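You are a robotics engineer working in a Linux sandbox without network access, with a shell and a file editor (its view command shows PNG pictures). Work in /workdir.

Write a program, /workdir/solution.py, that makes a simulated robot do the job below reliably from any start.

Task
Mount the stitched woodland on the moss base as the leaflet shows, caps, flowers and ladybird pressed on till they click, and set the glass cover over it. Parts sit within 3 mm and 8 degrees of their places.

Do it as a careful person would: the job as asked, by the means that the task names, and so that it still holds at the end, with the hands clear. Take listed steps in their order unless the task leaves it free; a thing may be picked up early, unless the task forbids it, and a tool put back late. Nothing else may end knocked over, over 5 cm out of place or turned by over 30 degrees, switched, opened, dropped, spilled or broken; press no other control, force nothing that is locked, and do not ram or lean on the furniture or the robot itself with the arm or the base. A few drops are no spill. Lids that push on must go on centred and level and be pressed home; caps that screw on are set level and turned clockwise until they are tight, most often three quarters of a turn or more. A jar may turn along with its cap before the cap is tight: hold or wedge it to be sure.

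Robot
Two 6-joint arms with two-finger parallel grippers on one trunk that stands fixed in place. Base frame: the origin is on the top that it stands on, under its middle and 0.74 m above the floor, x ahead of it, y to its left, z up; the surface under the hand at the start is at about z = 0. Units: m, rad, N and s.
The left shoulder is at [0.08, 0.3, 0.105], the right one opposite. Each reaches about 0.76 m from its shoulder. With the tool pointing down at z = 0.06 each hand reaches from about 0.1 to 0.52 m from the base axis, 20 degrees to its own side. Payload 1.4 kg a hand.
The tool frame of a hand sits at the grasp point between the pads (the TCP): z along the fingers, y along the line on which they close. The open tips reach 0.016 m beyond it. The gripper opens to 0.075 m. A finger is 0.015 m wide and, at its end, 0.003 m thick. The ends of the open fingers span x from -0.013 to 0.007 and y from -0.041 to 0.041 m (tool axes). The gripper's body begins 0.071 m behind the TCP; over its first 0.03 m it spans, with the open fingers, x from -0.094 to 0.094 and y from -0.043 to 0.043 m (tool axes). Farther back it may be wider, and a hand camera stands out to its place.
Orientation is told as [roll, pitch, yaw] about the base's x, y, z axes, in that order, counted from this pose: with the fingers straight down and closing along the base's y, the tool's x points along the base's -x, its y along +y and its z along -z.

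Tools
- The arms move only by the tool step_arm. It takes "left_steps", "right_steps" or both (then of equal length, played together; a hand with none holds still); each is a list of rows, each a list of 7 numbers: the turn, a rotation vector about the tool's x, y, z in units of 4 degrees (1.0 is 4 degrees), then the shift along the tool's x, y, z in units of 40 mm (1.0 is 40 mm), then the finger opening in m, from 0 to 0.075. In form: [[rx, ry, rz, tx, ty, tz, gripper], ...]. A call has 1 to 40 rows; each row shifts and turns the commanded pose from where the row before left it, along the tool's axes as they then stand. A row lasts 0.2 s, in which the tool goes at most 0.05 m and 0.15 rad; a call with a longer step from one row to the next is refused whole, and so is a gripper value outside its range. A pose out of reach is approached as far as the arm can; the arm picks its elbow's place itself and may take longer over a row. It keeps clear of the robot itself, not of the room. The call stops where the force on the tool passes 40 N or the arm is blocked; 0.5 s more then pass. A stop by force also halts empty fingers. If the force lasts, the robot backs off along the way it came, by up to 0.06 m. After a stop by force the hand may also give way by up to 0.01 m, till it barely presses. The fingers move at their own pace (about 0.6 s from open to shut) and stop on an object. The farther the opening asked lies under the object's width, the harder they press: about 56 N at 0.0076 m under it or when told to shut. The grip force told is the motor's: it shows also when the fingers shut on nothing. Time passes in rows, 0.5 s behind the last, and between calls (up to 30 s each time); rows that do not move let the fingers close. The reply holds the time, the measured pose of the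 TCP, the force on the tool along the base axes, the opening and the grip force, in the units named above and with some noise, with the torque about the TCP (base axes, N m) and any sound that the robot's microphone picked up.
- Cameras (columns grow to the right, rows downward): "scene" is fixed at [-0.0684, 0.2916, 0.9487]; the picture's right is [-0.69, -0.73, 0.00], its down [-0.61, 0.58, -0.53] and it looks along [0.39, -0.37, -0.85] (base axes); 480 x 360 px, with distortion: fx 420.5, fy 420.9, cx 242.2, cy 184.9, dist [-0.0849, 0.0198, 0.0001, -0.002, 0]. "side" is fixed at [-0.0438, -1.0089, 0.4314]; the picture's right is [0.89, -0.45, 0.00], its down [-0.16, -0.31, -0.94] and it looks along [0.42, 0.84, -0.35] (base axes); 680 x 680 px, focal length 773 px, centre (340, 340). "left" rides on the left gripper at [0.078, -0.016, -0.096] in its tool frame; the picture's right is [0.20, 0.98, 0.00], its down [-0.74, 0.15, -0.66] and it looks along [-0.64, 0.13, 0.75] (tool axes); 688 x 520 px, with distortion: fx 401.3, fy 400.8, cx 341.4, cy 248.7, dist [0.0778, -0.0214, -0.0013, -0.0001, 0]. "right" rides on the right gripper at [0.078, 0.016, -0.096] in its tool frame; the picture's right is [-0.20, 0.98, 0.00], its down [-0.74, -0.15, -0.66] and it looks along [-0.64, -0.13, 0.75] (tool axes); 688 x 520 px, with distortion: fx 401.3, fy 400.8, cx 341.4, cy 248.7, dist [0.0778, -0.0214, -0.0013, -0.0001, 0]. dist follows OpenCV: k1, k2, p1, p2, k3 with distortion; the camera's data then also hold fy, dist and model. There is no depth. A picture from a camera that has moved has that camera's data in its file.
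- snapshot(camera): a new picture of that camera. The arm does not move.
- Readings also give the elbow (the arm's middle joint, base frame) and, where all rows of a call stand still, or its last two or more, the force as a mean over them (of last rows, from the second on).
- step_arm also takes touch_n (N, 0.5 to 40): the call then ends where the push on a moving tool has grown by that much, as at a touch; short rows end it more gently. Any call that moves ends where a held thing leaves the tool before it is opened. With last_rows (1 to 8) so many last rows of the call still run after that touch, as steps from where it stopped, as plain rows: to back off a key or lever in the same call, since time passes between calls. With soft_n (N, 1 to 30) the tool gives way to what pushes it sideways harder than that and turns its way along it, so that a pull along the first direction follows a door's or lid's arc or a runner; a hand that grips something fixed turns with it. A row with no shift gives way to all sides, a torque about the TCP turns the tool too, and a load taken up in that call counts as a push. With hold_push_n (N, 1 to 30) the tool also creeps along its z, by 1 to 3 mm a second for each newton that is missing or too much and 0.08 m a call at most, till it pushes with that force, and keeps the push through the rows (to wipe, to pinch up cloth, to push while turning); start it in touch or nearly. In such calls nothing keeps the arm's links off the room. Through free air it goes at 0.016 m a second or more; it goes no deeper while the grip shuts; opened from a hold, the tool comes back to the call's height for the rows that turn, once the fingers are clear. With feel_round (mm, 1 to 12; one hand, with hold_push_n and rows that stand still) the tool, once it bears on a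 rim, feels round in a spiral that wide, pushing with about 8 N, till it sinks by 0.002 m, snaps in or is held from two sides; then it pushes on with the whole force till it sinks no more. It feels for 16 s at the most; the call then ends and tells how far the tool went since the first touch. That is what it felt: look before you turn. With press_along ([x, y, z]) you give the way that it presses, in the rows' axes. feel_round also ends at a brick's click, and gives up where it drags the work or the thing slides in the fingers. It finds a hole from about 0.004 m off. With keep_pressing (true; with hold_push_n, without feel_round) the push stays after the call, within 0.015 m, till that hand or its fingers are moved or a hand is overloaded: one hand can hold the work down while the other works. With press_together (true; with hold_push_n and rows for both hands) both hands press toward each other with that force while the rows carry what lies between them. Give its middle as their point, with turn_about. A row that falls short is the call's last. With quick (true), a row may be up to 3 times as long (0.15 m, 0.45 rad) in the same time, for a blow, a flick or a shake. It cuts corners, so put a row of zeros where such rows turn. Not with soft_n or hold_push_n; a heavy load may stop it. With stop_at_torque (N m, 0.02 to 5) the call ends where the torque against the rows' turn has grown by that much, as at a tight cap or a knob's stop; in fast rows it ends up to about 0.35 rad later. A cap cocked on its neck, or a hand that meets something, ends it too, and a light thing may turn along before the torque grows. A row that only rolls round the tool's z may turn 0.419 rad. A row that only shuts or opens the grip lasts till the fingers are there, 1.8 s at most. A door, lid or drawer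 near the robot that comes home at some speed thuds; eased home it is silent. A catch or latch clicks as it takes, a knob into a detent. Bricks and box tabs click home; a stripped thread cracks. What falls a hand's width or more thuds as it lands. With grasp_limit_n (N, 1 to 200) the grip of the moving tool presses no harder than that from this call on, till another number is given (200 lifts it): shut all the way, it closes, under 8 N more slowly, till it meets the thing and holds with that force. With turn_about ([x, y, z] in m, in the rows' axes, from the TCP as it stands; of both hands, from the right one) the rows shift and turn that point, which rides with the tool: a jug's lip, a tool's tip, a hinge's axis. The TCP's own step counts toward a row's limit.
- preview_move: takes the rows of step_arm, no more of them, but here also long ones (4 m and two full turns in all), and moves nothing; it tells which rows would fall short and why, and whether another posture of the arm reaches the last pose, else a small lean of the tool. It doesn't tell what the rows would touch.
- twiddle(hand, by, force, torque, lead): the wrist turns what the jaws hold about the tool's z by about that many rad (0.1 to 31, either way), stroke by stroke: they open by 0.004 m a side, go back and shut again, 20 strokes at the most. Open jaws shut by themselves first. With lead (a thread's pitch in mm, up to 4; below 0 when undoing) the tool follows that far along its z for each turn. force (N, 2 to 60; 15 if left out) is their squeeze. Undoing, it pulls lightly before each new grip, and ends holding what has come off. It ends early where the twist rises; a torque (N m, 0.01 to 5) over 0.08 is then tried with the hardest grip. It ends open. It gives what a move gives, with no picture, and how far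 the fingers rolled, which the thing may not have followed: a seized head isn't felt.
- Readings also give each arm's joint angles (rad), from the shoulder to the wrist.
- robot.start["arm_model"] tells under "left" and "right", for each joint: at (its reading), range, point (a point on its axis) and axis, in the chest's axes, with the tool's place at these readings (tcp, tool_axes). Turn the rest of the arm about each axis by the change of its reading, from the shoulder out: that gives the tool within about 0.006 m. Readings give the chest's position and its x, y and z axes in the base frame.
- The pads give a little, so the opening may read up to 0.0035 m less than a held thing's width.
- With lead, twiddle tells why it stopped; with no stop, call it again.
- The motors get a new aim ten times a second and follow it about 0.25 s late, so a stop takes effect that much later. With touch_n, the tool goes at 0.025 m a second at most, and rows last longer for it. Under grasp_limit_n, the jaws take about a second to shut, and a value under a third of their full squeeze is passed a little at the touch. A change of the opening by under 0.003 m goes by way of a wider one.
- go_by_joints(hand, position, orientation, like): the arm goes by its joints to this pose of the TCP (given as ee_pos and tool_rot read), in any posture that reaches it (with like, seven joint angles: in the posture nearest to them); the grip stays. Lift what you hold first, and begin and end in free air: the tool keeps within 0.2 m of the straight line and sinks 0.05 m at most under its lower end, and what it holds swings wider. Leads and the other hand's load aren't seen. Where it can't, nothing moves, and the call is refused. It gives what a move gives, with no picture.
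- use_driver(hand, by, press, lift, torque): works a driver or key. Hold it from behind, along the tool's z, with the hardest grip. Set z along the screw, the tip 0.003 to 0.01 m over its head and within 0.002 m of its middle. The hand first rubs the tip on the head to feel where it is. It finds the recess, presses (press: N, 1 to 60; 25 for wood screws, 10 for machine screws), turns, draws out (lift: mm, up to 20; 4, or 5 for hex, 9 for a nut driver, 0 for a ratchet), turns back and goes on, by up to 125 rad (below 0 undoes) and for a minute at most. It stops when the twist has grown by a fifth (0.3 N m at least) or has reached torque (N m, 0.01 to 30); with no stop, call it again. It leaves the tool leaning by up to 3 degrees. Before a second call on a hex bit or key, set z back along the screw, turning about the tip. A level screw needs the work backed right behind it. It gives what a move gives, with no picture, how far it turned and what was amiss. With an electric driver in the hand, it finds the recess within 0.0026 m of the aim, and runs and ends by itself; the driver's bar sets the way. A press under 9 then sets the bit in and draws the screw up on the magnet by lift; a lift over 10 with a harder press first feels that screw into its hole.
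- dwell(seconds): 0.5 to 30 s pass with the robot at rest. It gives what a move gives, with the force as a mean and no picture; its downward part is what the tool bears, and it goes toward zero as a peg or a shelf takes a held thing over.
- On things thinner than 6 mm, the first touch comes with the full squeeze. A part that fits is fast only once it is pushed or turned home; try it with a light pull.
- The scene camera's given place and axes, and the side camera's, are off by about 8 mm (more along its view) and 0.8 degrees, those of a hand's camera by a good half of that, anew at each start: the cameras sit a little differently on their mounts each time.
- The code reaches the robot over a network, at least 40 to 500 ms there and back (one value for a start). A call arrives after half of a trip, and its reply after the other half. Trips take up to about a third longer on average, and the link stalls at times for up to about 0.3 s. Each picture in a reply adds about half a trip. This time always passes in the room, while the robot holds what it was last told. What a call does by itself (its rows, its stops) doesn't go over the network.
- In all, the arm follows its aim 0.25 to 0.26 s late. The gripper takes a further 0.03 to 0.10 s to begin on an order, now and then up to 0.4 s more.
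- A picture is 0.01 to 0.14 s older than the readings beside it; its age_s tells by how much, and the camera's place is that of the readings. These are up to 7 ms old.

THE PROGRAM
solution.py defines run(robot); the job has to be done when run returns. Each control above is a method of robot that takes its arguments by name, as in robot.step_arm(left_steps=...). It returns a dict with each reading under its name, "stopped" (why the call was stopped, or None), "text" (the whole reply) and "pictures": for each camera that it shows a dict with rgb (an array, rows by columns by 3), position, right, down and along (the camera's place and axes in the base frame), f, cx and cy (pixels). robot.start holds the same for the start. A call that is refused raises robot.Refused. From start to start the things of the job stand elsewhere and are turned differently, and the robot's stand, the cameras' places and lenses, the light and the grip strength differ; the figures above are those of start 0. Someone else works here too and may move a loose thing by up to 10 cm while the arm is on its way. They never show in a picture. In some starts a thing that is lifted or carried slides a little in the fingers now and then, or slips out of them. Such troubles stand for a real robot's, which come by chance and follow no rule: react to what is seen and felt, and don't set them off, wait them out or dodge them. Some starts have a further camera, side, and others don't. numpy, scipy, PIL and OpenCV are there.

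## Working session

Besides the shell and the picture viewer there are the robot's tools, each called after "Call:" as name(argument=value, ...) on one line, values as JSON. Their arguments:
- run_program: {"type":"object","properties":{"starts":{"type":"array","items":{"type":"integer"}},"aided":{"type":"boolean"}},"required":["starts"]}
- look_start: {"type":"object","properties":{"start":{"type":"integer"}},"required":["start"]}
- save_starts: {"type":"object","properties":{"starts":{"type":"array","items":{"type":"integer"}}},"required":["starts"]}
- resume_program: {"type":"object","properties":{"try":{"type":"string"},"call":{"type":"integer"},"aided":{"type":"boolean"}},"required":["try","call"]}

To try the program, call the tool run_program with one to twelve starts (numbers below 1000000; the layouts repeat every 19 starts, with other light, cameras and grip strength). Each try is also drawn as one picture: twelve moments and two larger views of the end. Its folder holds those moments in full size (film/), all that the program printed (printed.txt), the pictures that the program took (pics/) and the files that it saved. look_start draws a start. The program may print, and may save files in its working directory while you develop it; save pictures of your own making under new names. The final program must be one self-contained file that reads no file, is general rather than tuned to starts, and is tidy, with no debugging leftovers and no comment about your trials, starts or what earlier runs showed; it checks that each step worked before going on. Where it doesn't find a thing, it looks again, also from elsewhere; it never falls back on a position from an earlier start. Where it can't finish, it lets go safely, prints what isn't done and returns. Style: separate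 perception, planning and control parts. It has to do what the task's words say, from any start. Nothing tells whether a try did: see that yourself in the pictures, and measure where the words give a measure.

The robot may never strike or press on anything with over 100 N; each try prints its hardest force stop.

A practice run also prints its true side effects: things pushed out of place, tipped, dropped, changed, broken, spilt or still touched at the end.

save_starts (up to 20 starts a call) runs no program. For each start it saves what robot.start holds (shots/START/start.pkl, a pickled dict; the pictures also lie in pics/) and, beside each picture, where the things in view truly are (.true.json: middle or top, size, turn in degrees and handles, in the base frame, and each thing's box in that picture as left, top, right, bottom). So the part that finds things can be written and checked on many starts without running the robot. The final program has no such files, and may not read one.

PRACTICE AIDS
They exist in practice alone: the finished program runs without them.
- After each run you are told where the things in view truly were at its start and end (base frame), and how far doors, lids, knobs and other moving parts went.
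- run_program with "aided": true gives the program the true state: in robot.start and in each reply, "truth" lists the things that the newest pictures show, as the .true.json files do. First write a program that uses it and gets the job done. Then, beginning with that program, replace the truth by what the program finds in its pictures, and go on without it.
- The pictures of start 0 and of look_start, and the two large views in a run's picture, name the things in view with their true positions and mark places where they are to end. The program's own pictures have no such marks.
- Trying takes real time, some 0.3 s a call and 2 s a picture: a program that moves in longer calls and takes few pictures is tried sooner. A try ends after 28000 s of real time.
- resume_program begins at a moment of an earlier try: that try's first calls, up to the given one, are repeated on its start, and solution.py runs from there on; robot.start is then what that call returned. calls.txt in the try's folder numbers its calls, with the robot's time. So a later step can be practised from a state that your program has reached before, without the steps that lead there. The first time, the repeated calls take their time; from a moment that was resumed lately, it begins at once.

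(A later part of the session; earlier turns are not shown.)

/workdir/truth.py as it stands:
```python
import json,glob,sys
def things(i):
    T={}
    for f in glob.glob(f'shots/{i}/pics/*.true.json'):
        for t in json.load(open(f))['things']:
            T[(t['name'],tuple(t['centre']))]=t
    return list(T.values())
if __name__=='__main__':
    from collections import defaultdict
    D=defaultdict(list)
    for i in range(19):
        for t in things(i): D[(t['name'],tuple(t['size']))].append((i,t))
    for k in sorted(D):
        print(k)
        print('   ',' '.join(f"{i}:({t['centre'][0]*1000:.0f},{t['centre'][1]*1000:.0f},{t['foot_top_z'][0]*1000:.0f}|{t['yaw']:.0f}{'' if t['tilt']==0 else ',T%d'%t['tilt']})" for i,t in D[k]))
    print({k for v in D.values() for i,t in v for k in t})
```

```bash
cd /workdir; cat src/45_calibration.py src/52_surroundings.py src/60_paths.py
```

```text
# =============================================================================================
# Perception: landmarks, and the calibration of the arms from them
# =============================================================================================

FINGER_TIP = np.array([5.0, 1.7, 13.5]) * MM


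def finger_tips(opening):
    """Where the two finger tips that the camera sees are, in the tool's frame."""
    return (FINGER_TIP + Y * opening / 2) * np.array([[1, 1, 1], [1, -1, 1]])


def find_finger_tips(view):
    """Pixels of the tips of the dark fingers, which point up in the picture."""
    grey = view.rgb.mean(-1).astype(np.float32)
    tips = view.project(finger_tips(view.opening), CAMERA_MOUNT[SIDES[view.hand]])
    for tip in tips:
        for size, darkness in ((120, 0.3), (30, 0.5)):
            patch = cv2.resize(cv2.getRectSubPix(grey, (size, size), tuple(tip)), None,
                               fx=4, fy=4, interpolation=cv2.INTER_CUBIC)
            dark, light = np.percentile(patch, 3), np.median(patch[:2 * size])
            mask = patch <= dark + darkness * (light - dark)
            _, labels, stats, _ = cv2.connectedComponentsWithStats(mask.astype(np.uint8))
            rows, columns = np.nonzero(labels == 1 + np.argmax(stats[1:, cv2.CC_STAT_AREA]))
            tip += (np.array([columns[:1600].mean(), rows[:1600].mean()]) + 0.5) / 4 - size / 2
    return tips


def nudged(pose, change):
    """The pose after a small shift (mm) and turn (degrees) along its own axes."""
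    step = turn(change[3:] * DEG)
    step[:3, 3] = change[:3] * MM
    return pose @ step


def resect(view, points, pixels, doubt):
    """The camera pose near the view's own from which the points appear at the pixels."""
    def residuals(change):
        miss = view.project(points, nudged(view.pose, change)) - pixels
        return np.r_[soften(miss.ravel() / 0.2, doubt), change / doubt * [1, 1, 1, 4, 4, 4]]

    return nudged(view.pose, least_squares(residuals, np.zeros(6), rounds=20))


@lru_cache
def rim_template(slot):
    """The light rim of a round socket or of a slot, as seen from above."""
    x, y, _ = np.moveaxis(square_grid(12, 0.25), -1, 0)
    away = np.hypot(x, y) - 5.5
    if slot:
        away = np.minimum(np.hypot(np.maximum(abs(x) - 8.3, 0), abs(y) - 4.4),
                          np.hypot(x + 8.3, np.maximum(abs(y) - 4.4, 0)))
    return np.exp(-away ** 2).astype(np.float32)


def match_socket_pattern(spots):
    """Turn and shift, as complex numbers, that lay the sockets on the spots, or None."""
    spots, sockets = spots[:, 0] + 1j * spots[:, 1], SOCKETS[:, 0] + 1j * SOCKETS[:, 1]
    i, j = np.nonzero(~np.eye(len(spots), dtype=bool))
    a, b = np.triu_indices(len(sockets), 1)
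    gain = (spots[i] - spots[j])[:, None] / (sockets[a] - sockets[b])
    offset = spots[i, None] - gain * sockets[a]
    likely = abs(np.log(abs(gain))) < 0.2
    if not likely.any():
        return None
    gain, offset = gain[likely], offset[likely]
    miss = abs((gain[:, None] * sockets + offset[:, None])[..., None] - spots).min(-1)
    score = np.maximum(1 - (miss / (6 * MM)) ** 2, 0).sum(-1)
    best = np.argmax(score)
    return (gain[best], offset[best]) if score[best] > 5.3 else None


def find_sockets(view, near):
    """Finds the empty base: its rough pose, and which sockets show at which pixels; or None."""
    grid = square_grid(0.15, MM) + [near[0], near[1], BASE_HEIGHT]
    green = sample(view.rgb[..., 1], view.project(grid))
    dark = green < 0.5 * np.percentile(green[110:190, 110:190], 70)
    _, _, stats, middles = cv2.connectedComponentsWithStats(dark.astype(np.uint8), connectivity=4)
    holes = (stats[:, cv2.CC_STAT_AREA] > 30) & (stats[:, 2:4].max(1) < 22)
    match = match_socket_pattern(middles[holes][:30] * MM + grid[0, 0, :2])
    if match is None:
        return None
    gain, offset = match
    base = shift([offset.real, offset.imag, BASE_HEIGHT]) @ turn_z(np.angle(gain))
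    pixels = view.project(apply(base, SOCKETS * abs(gain)))
    seen = np.ones(len(SOCKETS), bool)
    pale = view.rgb[..., 0].astype(np.float32) + view.rgb[..., 2]
    for search in (5 * MM, 3 * MM, 2 * MM):
        pose = resect(view, apply(base, SOCKETS[seen]), pixels[seen], 15.0)
        for k, socket in enumerate(SOCKETS):
            window = view.project(apply(base, socket + square_grid(12 * MM + search, MM / 4)), pose)
            patch = sample(pale, window)
            score, move = best_match(np.maximum(patch - np.median(patch), 0),
                                     rim_template(k >= FIRST_SLOT))
            seen[k] = score > 0.7 and view.contains(window).all()
            pixels[k] = view.project(apply(base, socket + np.r_[move, 0] * MM / 4), pose)
    return (base, np.flatnonzero(seen), pixels[seen]) if seen.sum() >= 5 else None


def find_features(view):
    """Distinct spots of a picture outside the fingers: their bearings and descriptions."""
    grey = cv2.cvtColor(view.rgb, cv2.COLOR_RGB2GRAY)
    rows, columns = np.indices(grey.shape)
    u, v = view.project(finger_tips(0)[0], CAMERA_MOUNT[SIDES[view.hand]])
    free = abs(columns - u) > 0.85 * (rows - v + 45)
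    spots, descriptions = cv2.SIFT_create(500, contrastThreshold=0.03).detectAndCompute(
        grey, free.astype(np.uint8))
    if not spots:
        return np.zeros((0, 3)), np.zeros((0, 128), np.float32)
    return view.bearings(np.array([spot.pt for spot in spots]) - 0.25), unit(np.sqrt(descriptions))


def ray_gaps(eyes_a, rays_a, eyes_b, rays_b):
    """For pairs of rays: the angle by which they miss each other, and where they come closest."""
    across = np.cross(rays_a, rays_b)
    sine = np.maximum(norm(across, axis=-1), 1e-6)
    between = eyes_b - eyes_a
    along_a = np.sum(np.cross(between, rays_b) * across, -1) / sine ** 2
    along_b = np.sum(np.cross(between, rays_a) * across, -1) / sine ** 2
    gap = np.sum(between * across, -1) / sine
    return gap / np.maximum(np.hypot(along_a, along_b), 0.1), eyes_a + rays_a * along_a[:, None]


def match_features(views):
    """Rows of (view a, bearing in a, view b, bearing in b) for spots that two views share."""
    features = [find_features(view) for view in views]
    rows = [np.zeros((0, 8))]
    for a, b in itertools.combinations(range(len(views)), 2):
        (bearings_a, words_a), (bearings_b, words_b) = features[a], features[b]
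        if min(len(words_a), len(words_b)) < 2:
            continue
        unlike = 1 - words_a @ words_b.T
        first, second = np.partition(unlike, 1, axis=1)[:, :2].T
        in_a, in_b = bearings_a, bearings_b[unlike.argmin(1)]
        rays_a, rays_b = in_a @ views[a].pose[:3, :3].T, in_b @ views[b].pose[:3, :3].T
        gap, point = ray_gaps(views[a].eye, rays_a, views[b].eye, rays_b)
        good = np.flatnonzero((first < 0.6 * second) & (first < 0.08) & (abs(gap) < 0.025)
                              & (abs(point[:, 2] - 0.1) < 0.14)
                              & (angle_between(rays_a, rays_b) > 0.1))
        if len(good) >= 3:
            good = good[::1 + len(good) // 12]
            rows.append(np.c_[np.full(len(good), a), in_a[good], np.full(len(good), b), in_b[good]])
    return np.concatenate(rows)


class Calibration:
    """Estimates the errors of both arms and the pose of the base from what the cameras saw."""

    def __init__(self):
        self.arms = {hand: Kinematics(side) for hand, side in SIDES.items()}
        self.base = None
        self.views, self.tips, self.sockets = [], [], []
        self.matches = np.zeros((0, 8))

    def camera_pose(self, view):
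        return self.arms[view.hand].tool(view.q) @ self.arms[view.hand].mount

    def solve(self, tolerance):
        """Refits; misses over the tolerance (pixels) count less.  Returns the sockets' miss."""
        hands = np.array([view.hand for view in self.views])
        q = np.array([view.q for view in self.views])
        torques = gravity_torques(q)
        a, b = self.matches[:, 0].astype(int), self.matches[:, 4].astype(int)
        base_before = self.base

        def unpack(x):
            arms = {hand: Kinematics(SIDES[hand], errors)
                    for hand, errors in zip(SIDES, np.split(x[3:], 2))}
            return arms, base_before @ shift([x[0] / 100, x[1] / 100, 0]) @ turn_z(x[2] / 20)

        def misses(x):
            arms, base = unpack(x)
            poses = np.zeros((len(q), 4, 4))
            for hand, arm in arms.items():
                own = hands == hand
                poses[own] = arm.tool(q[own], torques[own]) @ arm.mount
            sockets = [view.project(apply(base, SOCKETS[seen]), poses[self.views.index(view)])
                       - pixels for view, seen, pixels in self.sockets]
            tips = [view.project(finger_tips(view.opening), arms[view.hand].mount) - pixels
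                    for view, pixels in self.tips]
            gaps, _ = ray_gaps(
                poses[a, :3, 3], np.einsum("nij,nj->ni", poses[a, :3, :3], self.matches[:, 1:4]),
                poses[b, :3, 3], np.einsum("nij,nj->ni", poses[b, :3, :3], self.matches[:, 5:]))
            return np.concatenate(sockets).ravel(), np.ravel(tips), gaps * self.views[0].focal[0]

        def residuals(x):
            sockets, tips, gaps = misses(x)
            return np.r_[soften(np.r_[sockets, gaps], tolerance), 4 * soften(tips, tolerance), x]

        x = least_squares(residuals, np.r_[0, 0, 0, self.arms["left"].errors,
                                           self.arms["right"].errors], rounds=12)
        self.arms, self.base = unpack(x)
        for view in self.views:
            view.pose = self.camera_pose(view)
        self.last = misses(x)
        return np.median(abs(misses(x)[0]))


# =============================================================================================
# Perception: the base, the holder and what else stands about
# =============================================================================================

def material_votes(views, points, material):
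    """For each point, in how many views it lies on the material, and in how many on other ground."""
    hits, misses = np.zeros((2,) + points.shape[:-1], np.float32)
    for view in views:
        seen = view.material_at(view.project(points))
        hits += seen == material
        misses += (seen < ROBOT) & (seen != material)
    return hits, misses


def guess_place(views, material, height, radius):
    """The rough middle of the large thing that is of the material; None if it does not show."""
    pitch = 8 * MM
    grid = square_grid(0.9, pitch)[:, 100:200] + Z * height
    hits, misses = material_votes(views, grid, material)
    disc = (norm(square_grid(radius, pitch), axis=-1) <= radius).astype(np.float32)
    score = cv2.filter2D((hits - misses) / (hits + misses + 0.5), -1, disc / disc.sum())
    return grid.reshape(-1, 3)[score.argmax()] if score.max() > 0.25 else None


def find_holder(views):
    """The pose of the board in which the tall parts stand; None if there is none."""
    near = guess_place(views, HOLDER, HOLDER_HEIGHT, 0.13)
    if near is None:
        return None
    grid = square_grid(0.22, 2 * MM) + near
    inside = np.ones(grid.shape[:2], bool)
    for points in (grid, grid * [1, 1, 0]):
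        hits, misses = material_votes(views, points, HOLDER)
        inside &= hits > 4 * misses
    inside = cv2.morphologyEx(inside.astype(np.uint8), cv2.MORPH_OPEN, np.ones((5, 5)))
    _, labels, stats, _ = cv2.connectedComponentsWithStats(inside)
    if len(stats) < 2:
        return None
    points = grid[labels == 1 + stats[1:, cv2.CC_STAT_AREA].argmax()][:, :2]
    middle, size, angle = cv2.minAreaRect((points / MM).astype(np.float32))
    return shift(np.r_[middle, 0] * MM) @ turn_z((angle + 90 * (size[0] > size[1])) * DEG)


def map_clutter(views):
    """Heights up to which each cell of the table may be taken by things that are not of the kit.

    A point is free if the cameras have seen the table or the kit through it.
    """
    cells = CLUTTER_CORNER + CLUTTER_PITCH * np.moveaxis(np.indices(CLUTTER_CELLS[:2] + (1,)), 0, -1)
    cells = cells[:, :, 0]
    heights = np.zeros(CLUTTER_CELLS[:2])
    x, y = cells[..., 0], cells[..., 1]
    taken = (x > 0) & ((x > 0.115) | (abs(y) > 0.42))
    levels = np.r_[0.01:0.06:0.01, 0.06:0.31:0.02]
    for level, above in zip(levels, levels[1:]):
        points = cells[taken] + Z * level
        through, blocked = np.zeros((2, len(points)))
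        for view in views:
            seen = view.material_at(view.project(points))
            downward = view.eye[2] - level > 0.25 * norm(points - view.eye, axis=1)
            through += (seen != OTHER) & (seen != ROBOT) & downward
            blocked += seen == OTHER
        taken[taken] = through < 1 + (blocked > 3)
        heights[taken] = above
    return heights


MOSS_PITCH = 0.5 * MM


def moss_picture(view, pose, base, half):
    """The moss as seen from straight above, and where it is in plain view."""
    pixels = view.project(apply(base, square_grid(half, MOSS_PITCH)), pose)
    grey = np.log(sample(view.rgb[..., 1], pixels).astype(np.float32) + 16)
    return grey - cv2.blur(grey, (15, 15)), view.material_at(pixels) == BASE


def learn_moss(calibration):
    """A picture of the empty moss in the base's frame, from the steepest views of it."""
    base, pictures = calibration.base, []
    for view, seen, pixels in sorted(calibration.sockets,
                                     key=lambda s: -unit(s[0].eye - base[:3, 3])[2])[:12]:
        pose = resect(view, apply(base, SOCKETS[seen]), pixels, 1.0)
        pictures.append(moss_picture(view, pose, base, MOSS_RADIUS))
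    grey, shown = (np.array(column, np.float32) for column in zip(*pictures))
    return (grey * shown).sum(0) / np.maximum(shown.sum(0), 1)


def match_moss(view, base, moss):
    """The camera's pose according to the moss's pattern, given the base's; None without a match."""
    pose, half = view.pose, 16
    for search in (10, 3):
        grey, shown = moss_picture(view, pose, base, MOSS_RADIUS + search * MOSS_PITCH)
        points, moves = [], []
        for i, j in itertools.product(range(half + 2, len(moss) - half, 24), repeat=2):
            point = np.array([j - len(moss) // 2, i - len(moss) // 2, 0]) * MOSS_PITCH
            window = np.s_[i - half:i + half + 2 * search + 1, j - half:j + half + 2 * search + 1]
            if norm(point) < MOSS_RADIUS - 0.011 and shown[window].mean() > 0.95:
                score, move = best_match(grey[window],
                                         moss[i - half:i + half + 1, j - half:j + half + 1])
                if score > 0.55:
                    points.append(point)
                    moves.append(np.r_[move, 0] * MOSS_PITCH)
        if len(points) < 10:
            return None
        pixels = view.project(apply(base, np.add(points, moves)), pose)
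        points = apply(base, np.array(points))
        pose = resect(view, points, pixels, 2.0)
    return pose if np.sum(norm(view.project(points, pose) - pixels, axis=1) < 1) >= 10 else None


def refind_base(view, near, moss):
    """The rough pose of a base whose middle is near the point, at any heading; None if unseen."""
    grey, shown = moss_picture(view, view.pose, shift(near), MOSS_RADIUS + 0.025)
    grey = cv2.pyrDown(grey * cv2.erode(shown.astype(np.float32), np.ones((15, 15))))
    disc = norm(square_grid(MOSS_RADIUS, MOSS_PITCH), axis=-1) < MOSS_RADIUS - 5 * MM
    template, matches = cv2.pyrDown(moss * disc), []
    for angle in np.arange(0, 360, 1.5):
        rotation = cv2.getRotationMatrix2D((len(template) // 2,) * 2, -angle, 1)
        score, move = best_match(grey, cv2.warpAffine(template, rotation, template.shape))
        matches.append((score, shift(near + np.r_[move, 0] * 2 * MOSS_PITCH) @ turn_z(angle * DEG)))
    score, pose = max(matches, key=lambda match: match[0])
    return pose if score > 0.2 else None


# =============================================================================================
# Planning: free space, paths and points of view
# =============================================================================================

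JOINT_MARGIN = 0.05
TRAVEL_GAP = 0.02
JOINT_LEVERS = np.array([0.45, 0.45, 0.35, 0.26, 0.2, 0.14])


class Trouble(Exception):
    """A step could not be planned, or did not turn out as planned."""


class Space:
    """The room that one hand, in the given state, has among everything else."""

    def __init__(self, scene, hand, ignore=(), other="as it stands"):
        self.scene, self.hand = scene, hand
        self.groups = [placed(part.pose, part.shape.balls) for part in scene.resting()
                       if part not in ignore]
        other = scene.other(hand) if other == "as it stands" else other
        if other is not None:
            balls = other.balls(other.q)
            links = sum(map(len, LINK_BALLS))
            self.groups += [balls[:-links], balls[-links:] + [0, 0, 0, 0.01]]
        self.bounds = []
        for group in self.groups:
            middle = (group[:, :3].min(0) + group[:, :3].max(0)) / 2
            self.bounds.append((middle, np.max(norm(group[:, :3] - middle, axis=1) + group[:, 3])))

    def gaps(self, balls, ground_slack=0.0):
        """For each ball, its gap to the nearest obstacle; exact up to a few centimetres."""
        flat = balls.reshape(-1, 4)
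        gaps = np.minimum(self.scene.ground_distance(flat[:, :3]) + ground_slack,
                          self.scene.fixed_distance(flat[:, :3])) - flat[:, 3]
        centres, reach = flat[:, :3].copy(), flat[:, 3] + 1.5 * TRAVEL_GAP
        squares = np.sum(centres ** 2, 1)
        for group, (middle, radius) in zip(self.groups, self.bounds):
            near = np.flatnonzero(squares - centres @ (2 * middle) + middle @ middle
                                  < (radius + reach) ** 2)
            for some in np.array_split(near, 1 + len(near) // 4000):
                gaps[some] = np.minimum(gaps[some], ball_gaps(flat[some], group))
        return gaps.reshape(balls.shape[:-1])

    def clearance(self, postures, lofty=False):
        """The arm's least gap to anything for each row of joint angles; -1 if out of range.

        With lofty, it also counts as tight to be low enough to meet a part that has been moved.
        """
        result = np.full(len(postures), -1.0)
        valid = np.flatnonzero(joint_room(postures) > 0)
        for some in np.array_split(valid, 1 + len(valid) // 300):
            if len(some):
                balls = self.hand.balls(postures[some])
                gaps = self.gaps(balls)
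                if lofty:
                    gaps = np.minimum(gaps, (balls[..., 2] - balls[..., 3]) * TRAVEL_GAP / 0.11)
                result[some] = np.minimum(gaps.min(-1), self_gap(self.hand.side, postures[some]))
        return result

    def postures(self, tools):
        """Joint angles for the tool poses, NaN where they come too near the joints' ends."""
        q = self.hand.kinematics.motors(tools)
        return np.where((joint_room(q) > JOINT_MARGIN)[..., None], q, np.nan)


def plan_path(space, goal, rng):
    """Corners of a path in joint space from where the hand is to the goal (a lazy roadmap)."""
    ends = np.array([space.hand.q, goal])
    ends[0] = np.clip(ends[0], JOINT_LOW + 0.002, JOINT_HIGH - 0.002)
    end_gaps = space.clearance(ends, lofty=True)

    def passable(a, b, wanted):
        way = np.linspace(a, b, 3 + int(abs(b - a) @ JOINT_LEVERS / 0.02))
        from_ends = norm((way[:, None] - ends) * JOINT_LEVERS, axis=-1)
        needed = np.minimum(wanted, (end_gaps - 2 * MM + 0.08 * from_ends).min(1))
        return bool(np.all(space.clearance(way, lofty=True) >= needed))

    if passable(*ends, TRAVEL_GAP):
        return [goal]
    for count, spread, wanted in ((60, 0.3, TRAVEL_GAP), (150, 0.5, TRAVEL_GAP),
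                                  (200, 0.6, TRAVEL_GAP / 2)):
        tools = space.hand.kinematics.tool(ends)
        backed = [shift(Z * up) @ tools @ shift(-Z * back)
                  for up, back in ((0.05, 0), (0.1, 0), (0, 0.05), (0, 0.1))]
        raised = [ends - [0, lift, bend, 0, 0, 0] for lift, bend in ((0.3, 0), (0, 0.4), (0.3, 0.4))]
        between = ends[0] + (ends[1] - ends[0]) * np.clip(rng.uniform(-0.3, 1.3, (count, 1)), 0, 1)
        scattered = between + rng.normal([0, -0.7, -0.5, 0, 0, 0], 1, (count, 6)) * spread
        nodes = np.vstack([space.postures(np.concatenate(backed)), *raised, scattered])
        nodes = nodes[joint_room(nodes) > JOINT_MARGIN]
        free = space.clearance(nodes, lofty=True) > min(wanted, end_gaps.min())
        nodes = np.vstack([ends, nodes[free]])
        lengths = norm((nodes[:, None] - nodes) * JOINT_LEVERS, axis=-1) + 0.05
        checked = set()
        for _ in range(2 * count):
            before = dijkstra(lengths, indices=0, return_predecessors=True)[1]
            if before[1] < 0:
                break
            route = [1]
            while route[0] != 0:
                route.insert(0, before[route[0]])
            for edge in zip(route, route[1:]):
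                if edge not in checked and not passable(*nodes[list(edge)], wanted):
                    lengths[edge] = lengths[edge[::-1]] = np.inf
                    break
                checked.add(edge)
            else:
                return list(nodes[route[1:]])
    raise Trouble(f"no free way for the {space.hand.name} hand")


def hidden_share(eyes, targets, balls):
    """For each eye, the share of the target points that the balls hide from it."""
    hidden = np.zeros((len(targets), len(eyes)), bool)
    for row, target in zip(hidden, targets):
        lines, offsets = eyes - target, balls[:, :3] - target
        along = np.clip(unit(lines) @ offsets.T, 0, norm(lines, axis=1)[:, None])
        squares = np.sum(offsets ** 2, 1) - 2 * along * (unit(lines) @ offsets.T) + along ** 2
        row[:] = np.any(squares < (balls[:, 3] + 1.5 * MM) ** 2, 1)
    return hidden.mean(0)


def plan_looks(space, targets, liking, rng, distances=(0.14, 0.34), count=5000):
    """Postures from which the camera sees the target points, best first.

    liking rates the vectors from the targets to the camera; higher is better.
    """
    hand, middle = space.hand, np.mean(targets, 0)
    around = (turn_z(rng.uniform(-np.pi, np.pi, count))
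              @ turn_y(np.pi / 2 + np.arcsin(rng.uniform(0.05, 1, count)))
              @ shift(-Z * rng.uniform(*distances, (count, 1)))
              @ turn_z(rng.uniform(-np.pi, np.pi, count)))
    # The camera aims past the targets, which then show above the finger tips.
    cameras = shift(middle) @ around @ turn_x(-rng.uniform(0.15, 0.35, count))
    postures = space.postures(cameras @ inverse(hand.kinematics.mount))
    valid = ~np.isnan(postures[:, 0])
    eyes, postures = cameras[valid, :3, 3], postures[valid]
    score = liking(eyes - middle) - 0.3 * norm((postures - hand.q) * JOINT_LEVERS, axis=1)
    if space.groups:
        score -= 3 * hidden_share(eyes, targets, np.vstack(space.groups))
    for some in np.array_split(np.argsort(-score), 1 + len(score) // 40):
        yield from postures[some][space.clearance(postures[some]) > TRAVEL_GAP]
```

```bash
cd /workdir; cat src/62_grips.py src/70_arm.py; cat t_find.py dev0.py t_cal.py; ps aux | grep train
```

```text
# =============================================================================================
# Planning: grips, and how a part gets from where it lies to its seat
# =============================================================================================

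APPROACH, LIFT, FINGER_ROOM = 0.035, 0.028, 0.011
GRIP_PITCHES = DEG * np.r_[-160, -135, -110, -90, -75, -60:61:10, 75, 90, 110, 135, 160, 180]
HANDOVER_COST, SET_DOWN_COST = 4.0, 3.0


@dataclass(eq=False)
class Grip:
    """A way of holding a shape."""
    pose: np.ndarray                 # the tool's pose in the shape's frame
    width: float
    cost: float = 0.0                # how poorly it holds
    mounting_cost: float = 0.0       # how poorly it serves to put the part in its seat


def grip_places(shape):
    """Where the pads may close on a shape: x, z, turn about z, width (mm, degrees), two costs."""
    top = shape.height / MM
    return {
        "acorn": [(0, 21.5, 0, 19.4, 0, 0), (0, 31, 0, 16.8, 0.6, 0)],
        "stalk": [(0, z, 0, 13.3, 0.01 * (top - z), 0) for z in np.arange(top - 14, 30, -16)],
        "stem": [(0, top - 14, 0, 13.2, 0, 0)] + [(0, z, 0, 9.8, 0, 0) for z in {28, top - 25}],
        "fern": [(0, z, 0, 4.6, 0.2, 0) for z in (45, top - 22)]
                + [(0, 18, 0, 12, 0, 0), (0, 17, 90, 20, 0, 0)],
        "snail": [(-2.5, 27, a, 13.4, 0, 0) for a in (0, 180)]
                 + [(0, 4.5, a, 14, 0.3, np.inf) for a in (90, 270)]
                 + [(-2.2, 28, a, 19, 1.0, 1.0) for a in (90, 270)],
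        "cap": [(0, z, 0, 2 * shape.corners[:, 0].max() / MM, z - 7, 0) for z in (7, 8)],
        "flower": [(0, 11, 0, 28.6, 0, 0), (0, 4, 0, 22, 1.5, 1.0)],
        "ladybird": [(0, z, 0, 18, z - 7, 0) for z in (7, 8)],
        "cover": [(0, 166, 0, 27, 0, 0)],
    }[shape.kind]


@lru_cache(maxsize=None)
def grips_of(shape):
    """The grips in which the pads close on the intended place and nothing else is in the way."""
    grips, radii = [], shape.balls[:, 3]
    depth = 3 * MM if shape.kind == "cover" else 11 * MM
    for (x, z, spin, width, *costs), pitch in itertools.product(grip_places(shape), GRIP_PITCHES):
        pose = (shift(MM * np.array([x, 0, z])) @ turn_z(spin * DEG) @ turn_y(pitch) @ TOOL_DOWN
                @ shift(-Z * depth))
        across, side, along = apply(inverse(pose), shape.balls[:, :3]).T
        between = (along < 0.016) & (across < 0.008) & (across > along - 0.02)
        if np.all((abs(side) + radii)[between] < (width / 2 + 1.8) * MM) \
                and not np.any((along - radii < -0.055) & (abs(across) < 0.1)):
            grips.append(Grip(pose, width * MM, *costs))
    return grips


def spins_of(shape):
    """The turns about its own axis that leave a shape as it is."""
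    count = 24 if shape.is_round else 2 if shape.kind == "fern" else 1
    return turn_z(np.arange(count) * 2 * np.pi / count)


def grip_costs(scene, hand, part, pose, grips, ignore=(), lift=LIFT):
    """How awkward it is to take or leave the part at the pose, by grip and spin; inf if barred."""
    space = Space(scene, hand, [part, *ignore], other=None)
    spun = pose @ spins_of(part.shape)
    costs = np.full((len(grips), len(spun)), np.inf)
    tools = spun @ np.array([grip.pose for grip in grips])[:, None]
    stages = np.stack([tools, tools @ shift(-Z * APPROACH / 2), tools @ shift(-Z * APPROACH),
                       shift(Z * lift) @ tools], 2)
    postures = space.postures(stages)
    for k, grip in enumerate(grips):
        valid = ~np.isnan(postures[k]).any((1, 2)) & (tools[k, :, 2, 2] < 0.1)
        if not valid.any():
            continue
        q = postures[k, valid]
        opened = replace(hand, load=None, opening=grip.width + FINGER_ROOM)
        balls = opened.balls(q)
        doubt = 0.04 * norm(balls[..., :3] - stages[k, valid][..., None, :3, 3], axis=-1)
        gap = np.minimum((space.gaps(balls, 2 * MM) - doubt).min(-1), self_gap(hand.side, q))
        gap = np.maximum(gap.min(1), 1e-6)
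        slant = np.arccos(-tools[k, valid, 2, 2].clip(-1, 1))
        costs[k, valid] = np.where(gap > 1.5 * MM, grip.cost + 4 * MM / gap + 0.8 * slant ** 2
                                   + 0.08 / joint_room(q).min(1), np.inf)
    return costs


def best_tool(scene, hand, part, pose, grip, **options):
    """The best tool pose for taking or leaving the part at the pose in the grip."""
    costs = grip_costs(scene, hand, part, pose, [grip], **options)[0]
    if np.isinf(costs.min()):
        raise Trouble(f"no room for the {hand.name} hand at the {part.name}")
    return pose @ spins_of(part.shape)[costs.argmin()] @ grip.pose


def pairing_costs(shape, side, grip):
    """For one hand's grip, how awkward each grip and spin of the other hand is at the same time."""
    grips, spins = grips_of(shape), spins_of(shape)
    first = np.vstack([placed(grip.pose, hand_balls(side, opening))
                       for opening in (grip.width, FULL_OPENING)])
    costs = np.full((len(grips), len(spins)), np.inf)
    for k, second in enumerate(grips):
        tools = spins @ second.pose
        apart = tools[:, :3, 2] @ grip.pose[:3, 2] < 0.2
        if apart.any():
            balls = np.vstack([hand_balls(-side, opening) for opening in (second.width, FULL_OPENING)])
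            doubt = 0.25 * np.maximum(-balls[:, 2] - 0.01, 0)
            gap = np.maximum((ball_gaps(placed(tools[apart], balls), first) - doubt).min(1), 1e-6)
            costs[k, apart] = np.where(gap > 3 * MM, second.cost + 0.01 / gap, np.inf)
    return costs


def plan_meeting(scene, giver, offset, rng):
    """Postures of both arms in mid-air in which the taker's tool is at the offset from the giver's."""
    taker = replace(scene.other(giver), opening=FULL_OPENING)
    count = 6000
    tools = (shift(rng.uniform([0.22, -0.12, 0.16], [0.48, 0.12, 0.36], (count, 3)))
             @ turn_z(rng.uniform(-np.pi, np.pi, count)) @ turn_y(np.arccos(rng.uniform(-1, 1, count)))
             @ turn_z(rng.uniform(-np.pi, np.pi, count)))
    spaces = Space(scene, giver, other=None), Space(scene, taker, other=None)
    giving, taking = spaces[0].postures(tools), spaces[1].postures(tools @ offset)
    waiting = spaces[1].postures(tools @ offset @ shift(-Z * APPROACH))
    leaving = spaces[0].postures(tools @ shift(-Z * APPROACH))
    room = joint_room(np.array([giving, taking, waiting, leaving])).min(0)
    for k in np.argsort(-room)[:60]:
        if room[k] > 0.1 and spaces[0].clearance(np.array([giving[k], leaving[k]])).min() > TRAVEL_GAP \
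                and spaces[1].clearance(np.array([taking[k], waiting[k]])).min() > TRAVEL_GAP:
            return giving[k], waiting[k]
    return None


def free_spots(scene, part, hands, rng):
    """Upright poses on the table, clear of other things and handy for the hands, best first."""
    spots = shift(rng.uniform([0.15, -0.6, 0], [0.55, 0.6, 0], (1500, 3)))
    space = Space(scene, hands[0], [part], other=None)
    balls = placed(spots, part.shape.balls)
    radius = norm(part.shape.corners[:, :2], axis=1).max()
    room = np.minimum(space.gaps(balls, np.inf).min(1), scene.table_room(spots[:, :3, 3]) - radius)
    stretch = np.max([abs(norm(spots[:, :2, 3] - swivel_point(hand.side)[:2], axis=1) - 0.3)
                      for hand in hands], 0)
    order = np.argsort(stretch - 5 * np.minimum(room, 0.035))
    return spots[order[room[order] > 0.012]]


@dataclass
class Route:
    """The first stage of a part's way to its seat."""
    cost: float
    hand: Hand
    grip: Grip
    action: str                      # "mount", "hand over" or "set down"
    choices: list = None             # the other hand's grips and spins, or spots on the table


def plan_route(scene, part, seat, rng, ignore=(), lift=LIFT):
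    """The cheapest way to bring the part from where it is, held or not, to the seat pose."""
    shape, grips = part.shape, grips_of(part.shape)

    @lru_cache
    def mounting(hand):
        return (grip_costs(scene, hand, part, seat, grips, ignore, lift).min(1)
                + [grip.mounting_cost for grip in grips])

    beginnings = [(0.0, hand, Grip(inverse(hand.hold), hand.opening))
                  for hand in scene.hands.values() if hand.load is part]
    routes = [Route(grip_costs(scene, hand, part, seat, [grip], ignore, lift).min(), hand, grip, "mount")
              for _, hand, grip in beginnings]
    for hand in scene.hands.values() if not routes else []:
        costs = grip_costs(scene, hand, part, part.pose, grips, ignore, lift).min(1)
        costs += rng.uniform(0, 0.5 * part.failures, len(costs))
        k = np.argmin(costs + mounting(hand))
        routes.append(Route(costs[k] + mounting(hand)[k], hand, grips[k], "mount"))
        beginnings += [(costs[k], hand, grips[k]) for k in np.argsort(costs)[:3]]

    def best():
        return min(routes, key=lambda route: route.cost)

    for cost, hand, grip in sorted(beginnings, key=lambda beginning: beginning[0]):
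        other = scene.other(hand)
        total = cost + SET_DOWN_COST + mounting(other).min()
        if not shape.has_peg and total < best().cost:
            for spot in free_spots(scene, part, [hand, other], rng)[:40:10]:
                if grip_costs(scene, hand, part, spot, [grip], ignore).min() < np.inf:
                    onward = grip_costs(scene, other, part, spot, grips, ignore, lift).min(1)
                    routes.append(Route(cost + SET_DOWN_COST + np.min(onward + mounting(other)),
                                        hand, grip, "set down", [spot]))
        if shape.kind != "cover" and cost + HANDOVER_COST + 1 < best().cost:
            onward = mounting(other)
            if onward.min() > HANDOVER_COST:
                for k in np.argsort(mounting(hand))[:4]:
                    onward = np.minimum(onward, pairing_costs(shape, hand.side, grips[k]).min(1)
                                        + HANDOVER_COST + mounting(hand)[k])
            totals = cost + HANDOVER_COST + pairing_costs(shape, hand.side, grip) + onward[:, None]
            order = [np.unravel_index(k, totals.shape) for k in np.argsort(totals, None)[:12]]
            routes.append(Route(totals.min(), hand, grip, "hand over", [
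                replace(grips[k], pose=spins_of(shape)[spin] @ grips[k].pose)
                for k, spin in order if totals[k, spin] < np.inf]))
    return best()


# =============================================================================================
# Control: one arm
# =============================================================================================

class Arm:
    """Moves one arm and keeps its Hand in the scene up to date.

    The joints are soft and have friction: each trails its aim by a dead band, and presses in
    proportion to how far the aim lies beyond that.
    """

    TRAIL_FORTH = np.array([4.2, 16, 10, 9, 11, 10]) * MM
    TRAIL_BACK = np.array([-4.5, -21, -17, -10, -11, -10]) * MM
    GEAR_PLAY = np.array([0.48, 0.05, 0.035, 0.045, 0.07, 0.13])     # as shares of the trail
    STIFFNESS = np.array([80, 80, 80, 10, 10, 10])                   # N m per rad

    def __init__(self, robot, scene, name, rng):
        self.robot, self.scene, self.name, self.rng = robot, scene, name, rng
        self.hand, self.side = scene.hands[name], SIDES[name]
        self.aim = self.motors = self.read_motors(robot.start)
        self.grip = float(np.clip(robot.start[f"{name}_width"], 0, FULL_OPENING))
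        self.aim_known = False
        self.note(robot.start)

    def read_motors(self, reply):
        roll, pitch, yaw = reply[f"{self.name}_tool_rot"]
        return backward(self.side, shift(reply[f"{self.name}_ee_pos"])
                        @ turn_z(yaw) @ turn_y(pitch) @ turn_x(roll) @ TOOL_DOWN)

    def note(self, reply):
        self.reply = reply
        self.motors = self.read_motors(reply)
        if reply.get("stopped"):
            self.aim, self.aim_known = self.motors, False
        self.hand.q = self.motors - self.GEAR_PLAY * self.trail
        self.hand.opening = reply[f"{self.name}_width"]

    @property
    def trail(self):
        return np.clip(self.aim - self.motors, 1.3 * self.TRAIL_BACK, 1.3 * self.TRAIL_FORTH)

    def send(self, aims, **options):
        """Plays joint aims, one a row.  Raises Trouble if the robot stops short."""
        for first in range(0, len(aims), 40):
            some = np.vstack([self.aim, *aims[first:first + 40]])
            tools = forward(self.side, some)
            rows = [[*map(float, turn_vector(step) / (4 * DEG)), *map(float, step[:3, 3] / 0.04),
                     self.grip] for step in inverse(tools[:-1]) @ tools[1:]]
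            reply = self.robot.step_arm(**{f"{self.name}_steps": rows}, **options)
            self.aim = some[-1]
            self.note(reply)
            if reply.get("stopped"):
                raise Trouble(f"the {self.name} arm stopped: {reply['stopped']}")

    def fix_aim(self):
        """Gives the arm an absolute aim where it stands, as rows only ever change the aim."""
        q, side = np.clip(self.motors, JOINT_LOW + 0.02, JOINT_HIGH - 0.02), self.side
        tool = forward(side, q)
        r = tool @ TOOL_DOWN
        angles = [np.arctan2(r[2, 1], r[2, 2]), -np.arcsin(r[2, 0]), np.arctan2(r[1, 0], r[0, 0])]
        like = [-side * q[0], q[1], 0, q[2], q[3], side * q[4] + np.pi / 2, -side * q[5]]
        try:
            reply = self.robot.go_by_joints(hand=self.name, position=tool[:3, 3].tolist(),
                                            orientation=list(map(float, angles)),
                                            like=list(map(float, like)))
        except self.robot.Refused:
            return
        self.aim, self.aim_known = q, True
        self.note(reply)

    def ramp(self, start, end, pace):
        """Joint aims from start to end, eased, no row being longer than the pace (m)."""
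        tools = forward(self.side, np.linspace(start, end, 13))
        steps = inverse(tools[:-1]) @ tools[1:]
        length = 12 * max(max(norm(step[:3, 3]), norm(turn_vector(step)) / 3) for step in steps)
        count = int(length / pace) + 2
        speeds = np.minimum(np.minimum(np.arange(count), np.arange(count)[::-1]) + 1, 2)
        return list(start + (end - start) * (np.cumsum(speeds) / speeds.sum())[:, None])

    def ahead(self, move):
        """How far the aim must lead each joint for it to make the move."""
        lead = np.where(move > 0, self.TRAIL_FORTH, self.TRAIL_BACK)
        return np.where(abs(move) > 1.5 * MM, lead, 0.8 * self.trail)

    def travel(self, goal, ignore=()):
        """Goes to the joint angles by a free way."""
        space = Space(self.scene, self.hand, ignore)
        if not self.aim_known and space.clearance(self.hand.q[None])[0] > 8 * MM:
            self.fix_aim()
        corners = [self.aim, *plan_path(space, goal, self.rng)]
        corners[-1] = goal + 0.7 * self.ahead(goal - corners[-2])
        pace = 0.04 if self.hand.load is None else 0.028
        self.send([aim for a, b in zip(corners, corners[1:]) for aim in [*self.ramp(a, b, pace), b]])

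    def glide(self, tool, pace=6 * MM, force=(0, 0, 0)):
        """Moves the tool straight to the pose, where it may push with the force (N)."""
        start = self.hand.tool
        swing = turn_vector(inverse(start) @ tool)
        way = tool[:3, 3] - start[:3, 3]
        count = 2 + int(max(norm(way), norm(swing) / 6) / pace)
        shares = np.linspace(0, 1, count + 1)
        path = self.hand.kinematics.motors(np.array(
            [shift(way * share) @ start @ turn(swing * share) for share in shares]))
        if np.isnan(path).any() or joint_room(path[-1]) < 0.005:
            raise Trouble(f"out of the {self.name} hand's reach")
        lead = np.array([self.ahead(move * count) for move in np.diff(path, axis=0)])
        push = jacobian(self.side, path[-1], np.zeros(3)).T @ force / self.STIFFNESS
        aims = path[1:] + lead * (1 + self.GEAR_PLAY) + push * shares[1:, None]
        self.send([self.motors + 0.8 * lead[0], *aims])

    def set_grip(self, opening, **options):
        self.grip = float(np.clip(opening, 0, FULL_OPENING))
        self.send([self.aim], **options)

    def look(self, wait=0.0):
        if wait:
            self.note(self.robot.dwell(seconds=wait))
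        picture = self.robot.snapshot(camera=self.name)["pictures"][self.name]
        view = View(self.name, picture, self.hand.opening)
        self.motors = view.q
        self.hand.q = view.q = view.q - self.GEAR_PLAY * self.trail
        view.pose = self.hand.tool @ self.hand.kinematics.mount
        return view


from dev0 import *
import truth
CC=pickle.load(open('CC.pkl','rb'));OUT={}
for run,C in CC.items():
    n=int(run.split('start')[1])
    if sys.argv[1:] and str(n) not in sys.argv: continue
    b=C.truth;W=C.base@inverse(shift([*b['centre'][:2],.034])@turn_z((b['yaw']-.4)*DEG));T=truth.things(n)
    V=[v for v in C.views if v.opening<.004];t=[time.process_time()]
    for v in V: v.rgb=cv2.imread(v.file)[...,::-1].copy();v.size=np.array([688,520]);v.segments;v.rgb=None
    S=Scene();S.base=C.base;t+=[time.process_time()]
    for h in SIDES: S.hands[h].kinematics=C.arms[h]
    S.holder=find_holder(V);H=map_clutter(V);t+=[time.process_time()]
    find_parts(S,S.parts,V);t+=[time.process_time()]
    sy=[t for t in T if t['name']=='tall toadstool stalk'][0]['centre'][1];hh=inverse(W)@S.holder
    print(n,np.diff(t).round(),'holder',((hh[:2,3]-[.337,sy-.035])/MM).round(),(heading(hh)/DEG).round(1),end=' | ');E=[]
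    for p in S.parts:
        if p.pose is None: print(p.name,'MISSING',end='; ');continue
        e=min([(norm(apply(inverse(W),p.middle)-t['centre'])/MM) for t in T if abs(t['size'][2]-p.shape.height)<.0012]+[999])
        if e<15: E.append(e)
        if p.score<.8 or e>5 and p.name not in('ladybird','blue flower'): print(p.name,'%.2f %.0fmm'%(p.score,e),end='; ')
    print('med %.1f %.2f'%(np.median(E),np.median([p.score for p in S.parts if p.pose is not None])))
    pickle.dump(dict(base=S.base,holder=S.holder,H=H,arms=C.arms,poses={p.name:p.pose for p in S.parts},scores={p.name:getattr(p,'score',0) for p in S.parts}),open('tmp/scene%d.pkl'%n,'wb'))
import sys,os,re,pickle,time;sys.path.insert(0,'/workdir')
from sol import *
np.set_printoptions(precision=3,suppress=True,linewidth=200)
def one_thread():
    import ctypes
        d=ctypes.CDLL(l)
        for f in ('scipy_openblas_set_num_threads64_','scipy_openblas_set_num_threads','openblas_set_num_threads'):
            if hasattr(d,f): getattr(d,f)(1)
    cv2.setNumThreads(1)
one_thread()
def startno(): return int(re.search(r'start(\d+)',os.getcwd()).group(1))
def rule_clutter(sy,floor=0.):
    x=CLUTTER_CORNER[0]+np.arange(CLUTTER_CELLS[0])[:,None]*.01;y=CLUTTER_CORNER[1]+np.arange(CLUTTER_CELLS[1])[None]*.01
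    h=np.zeros(CLUTTER_CELLS[:2])+floor
    h=np.where((y<sy-.18)&(y>sy-.59),np.clip((x-.515)*1.45,floor,.26),h)
    h=np.where(((y>sy+.22)|(y<sy-.84))&(x>.13),.2,h)
    return np.where(x>.74,.45,h)
class Log:
    def __init__(s,robot): s.robot=robot;s.L=[];s.Refused=robot.Refused;s.start=robot.start;s.truth=robot.start.get('truth');s.n=0
    def __getattr__(s,k):
        def f(**a):
            s.n+=1;r=getattr(s.robot,k)(**a)
            if r.get('truth'): s.truth=r['truth']
            return r
        return f
    def add(s,v,tag,**k):
        import copy;v=copy.copy(v);v.rgb=None;s.L.append(dict(v=v,tag=tag,n=s.n,truth=s.truth,**k));pickle.dump(s.L,open('log.pkl','wb'))
def load(run):
    import glob
    L=pickle.load(open(run+'/log.pkl','rb'))
    F=sorted((f for f in glob.glob(run+'/pics/*.png') if '/000_' not in f),key=lambda f:int(f.split('/')[-1].split('_')[0]))
    for l,f in zip(L,F): l['file']=f;l['v'].rgb=cv2.imread(f)[...,::-1].copy()
    return L
import sys;sys.path.insert(0,'/workdir')
from sol import *
import lib0,glob,pickle,time
np.set_printoptions(precision=2,suppress=True,linewidth=220)
def mkview(l):
    return View(l['h'],dict(l['cam'],rgb=cv2.imread(l['file'])[...,::-1].copy()),l['r'][l['h']+'_width'])
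def calib(run):
    L=lib0.load(run);C=Calibration();t0=time.time()
    b=[t for l in L for t in l['r']['truth'] if t['name']=='moss base'][0]
    prev={}
    for l in L:
        v=mkview(l);v.tag=l['tag'];v.file=l['file'];v.lag=l['qc'][v.hand]-v.q;v.move=v.q-prev.get(v.hand,v.q);prev[v.hand]=v.q;v.q0=v.q;v.q=v.q-v.lag*[.48,.05,.035,.045,.07,.13]
        if l['tag']=='grip':
            if v.opening>.07: C.tips.append((v,find_finger_tips(v)))
            continue
        C.views.append(v)
        s=find_sockets(v,b['centre']) if v.contains(v.project(np.array(b['centre']))) else None
        if s:
            C.base=s[0];C.sockets.append((v,s[1],s[2]))
    t1=time.time()
    C.solve(50);m0=C.solve(1.5);A0=C.arms
    t2=time.time();C.matches=match_features(C.views);t3=time.time()
    C.solve(4);m1=C.solve(1.2)
    print(run,[sum(s[0].hand==h for s in C.sockets) for h in SIDES],len(C.matches),'%.2f %.2f gaps %.2f'%(m0,m1,np.median(abs(C.last[2]))),'base',(C.base[:2,3]-b['centre'][:2])*1000,np.degrees(wrap(heading(C.base)-b['yaw']*DEG)).round(1),np.diff([t0,t1,t2,t3,time.time()]))
    C.truth=b
    for v in C.views+[t[0] for t in C.tips]: v.rgb=np.broadcast_to(np.uint8(0),(520,688,0))
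    return C
if __name__=='__main__':
    pickle.dump({run:calib(run) for run in sorted(glob.glob('runs/00[46]*'))},open('CC.pkl','wb'))
agent     3572  0.0  0.0   4320  2648 ?        S    05:01   0:00 grep train
```

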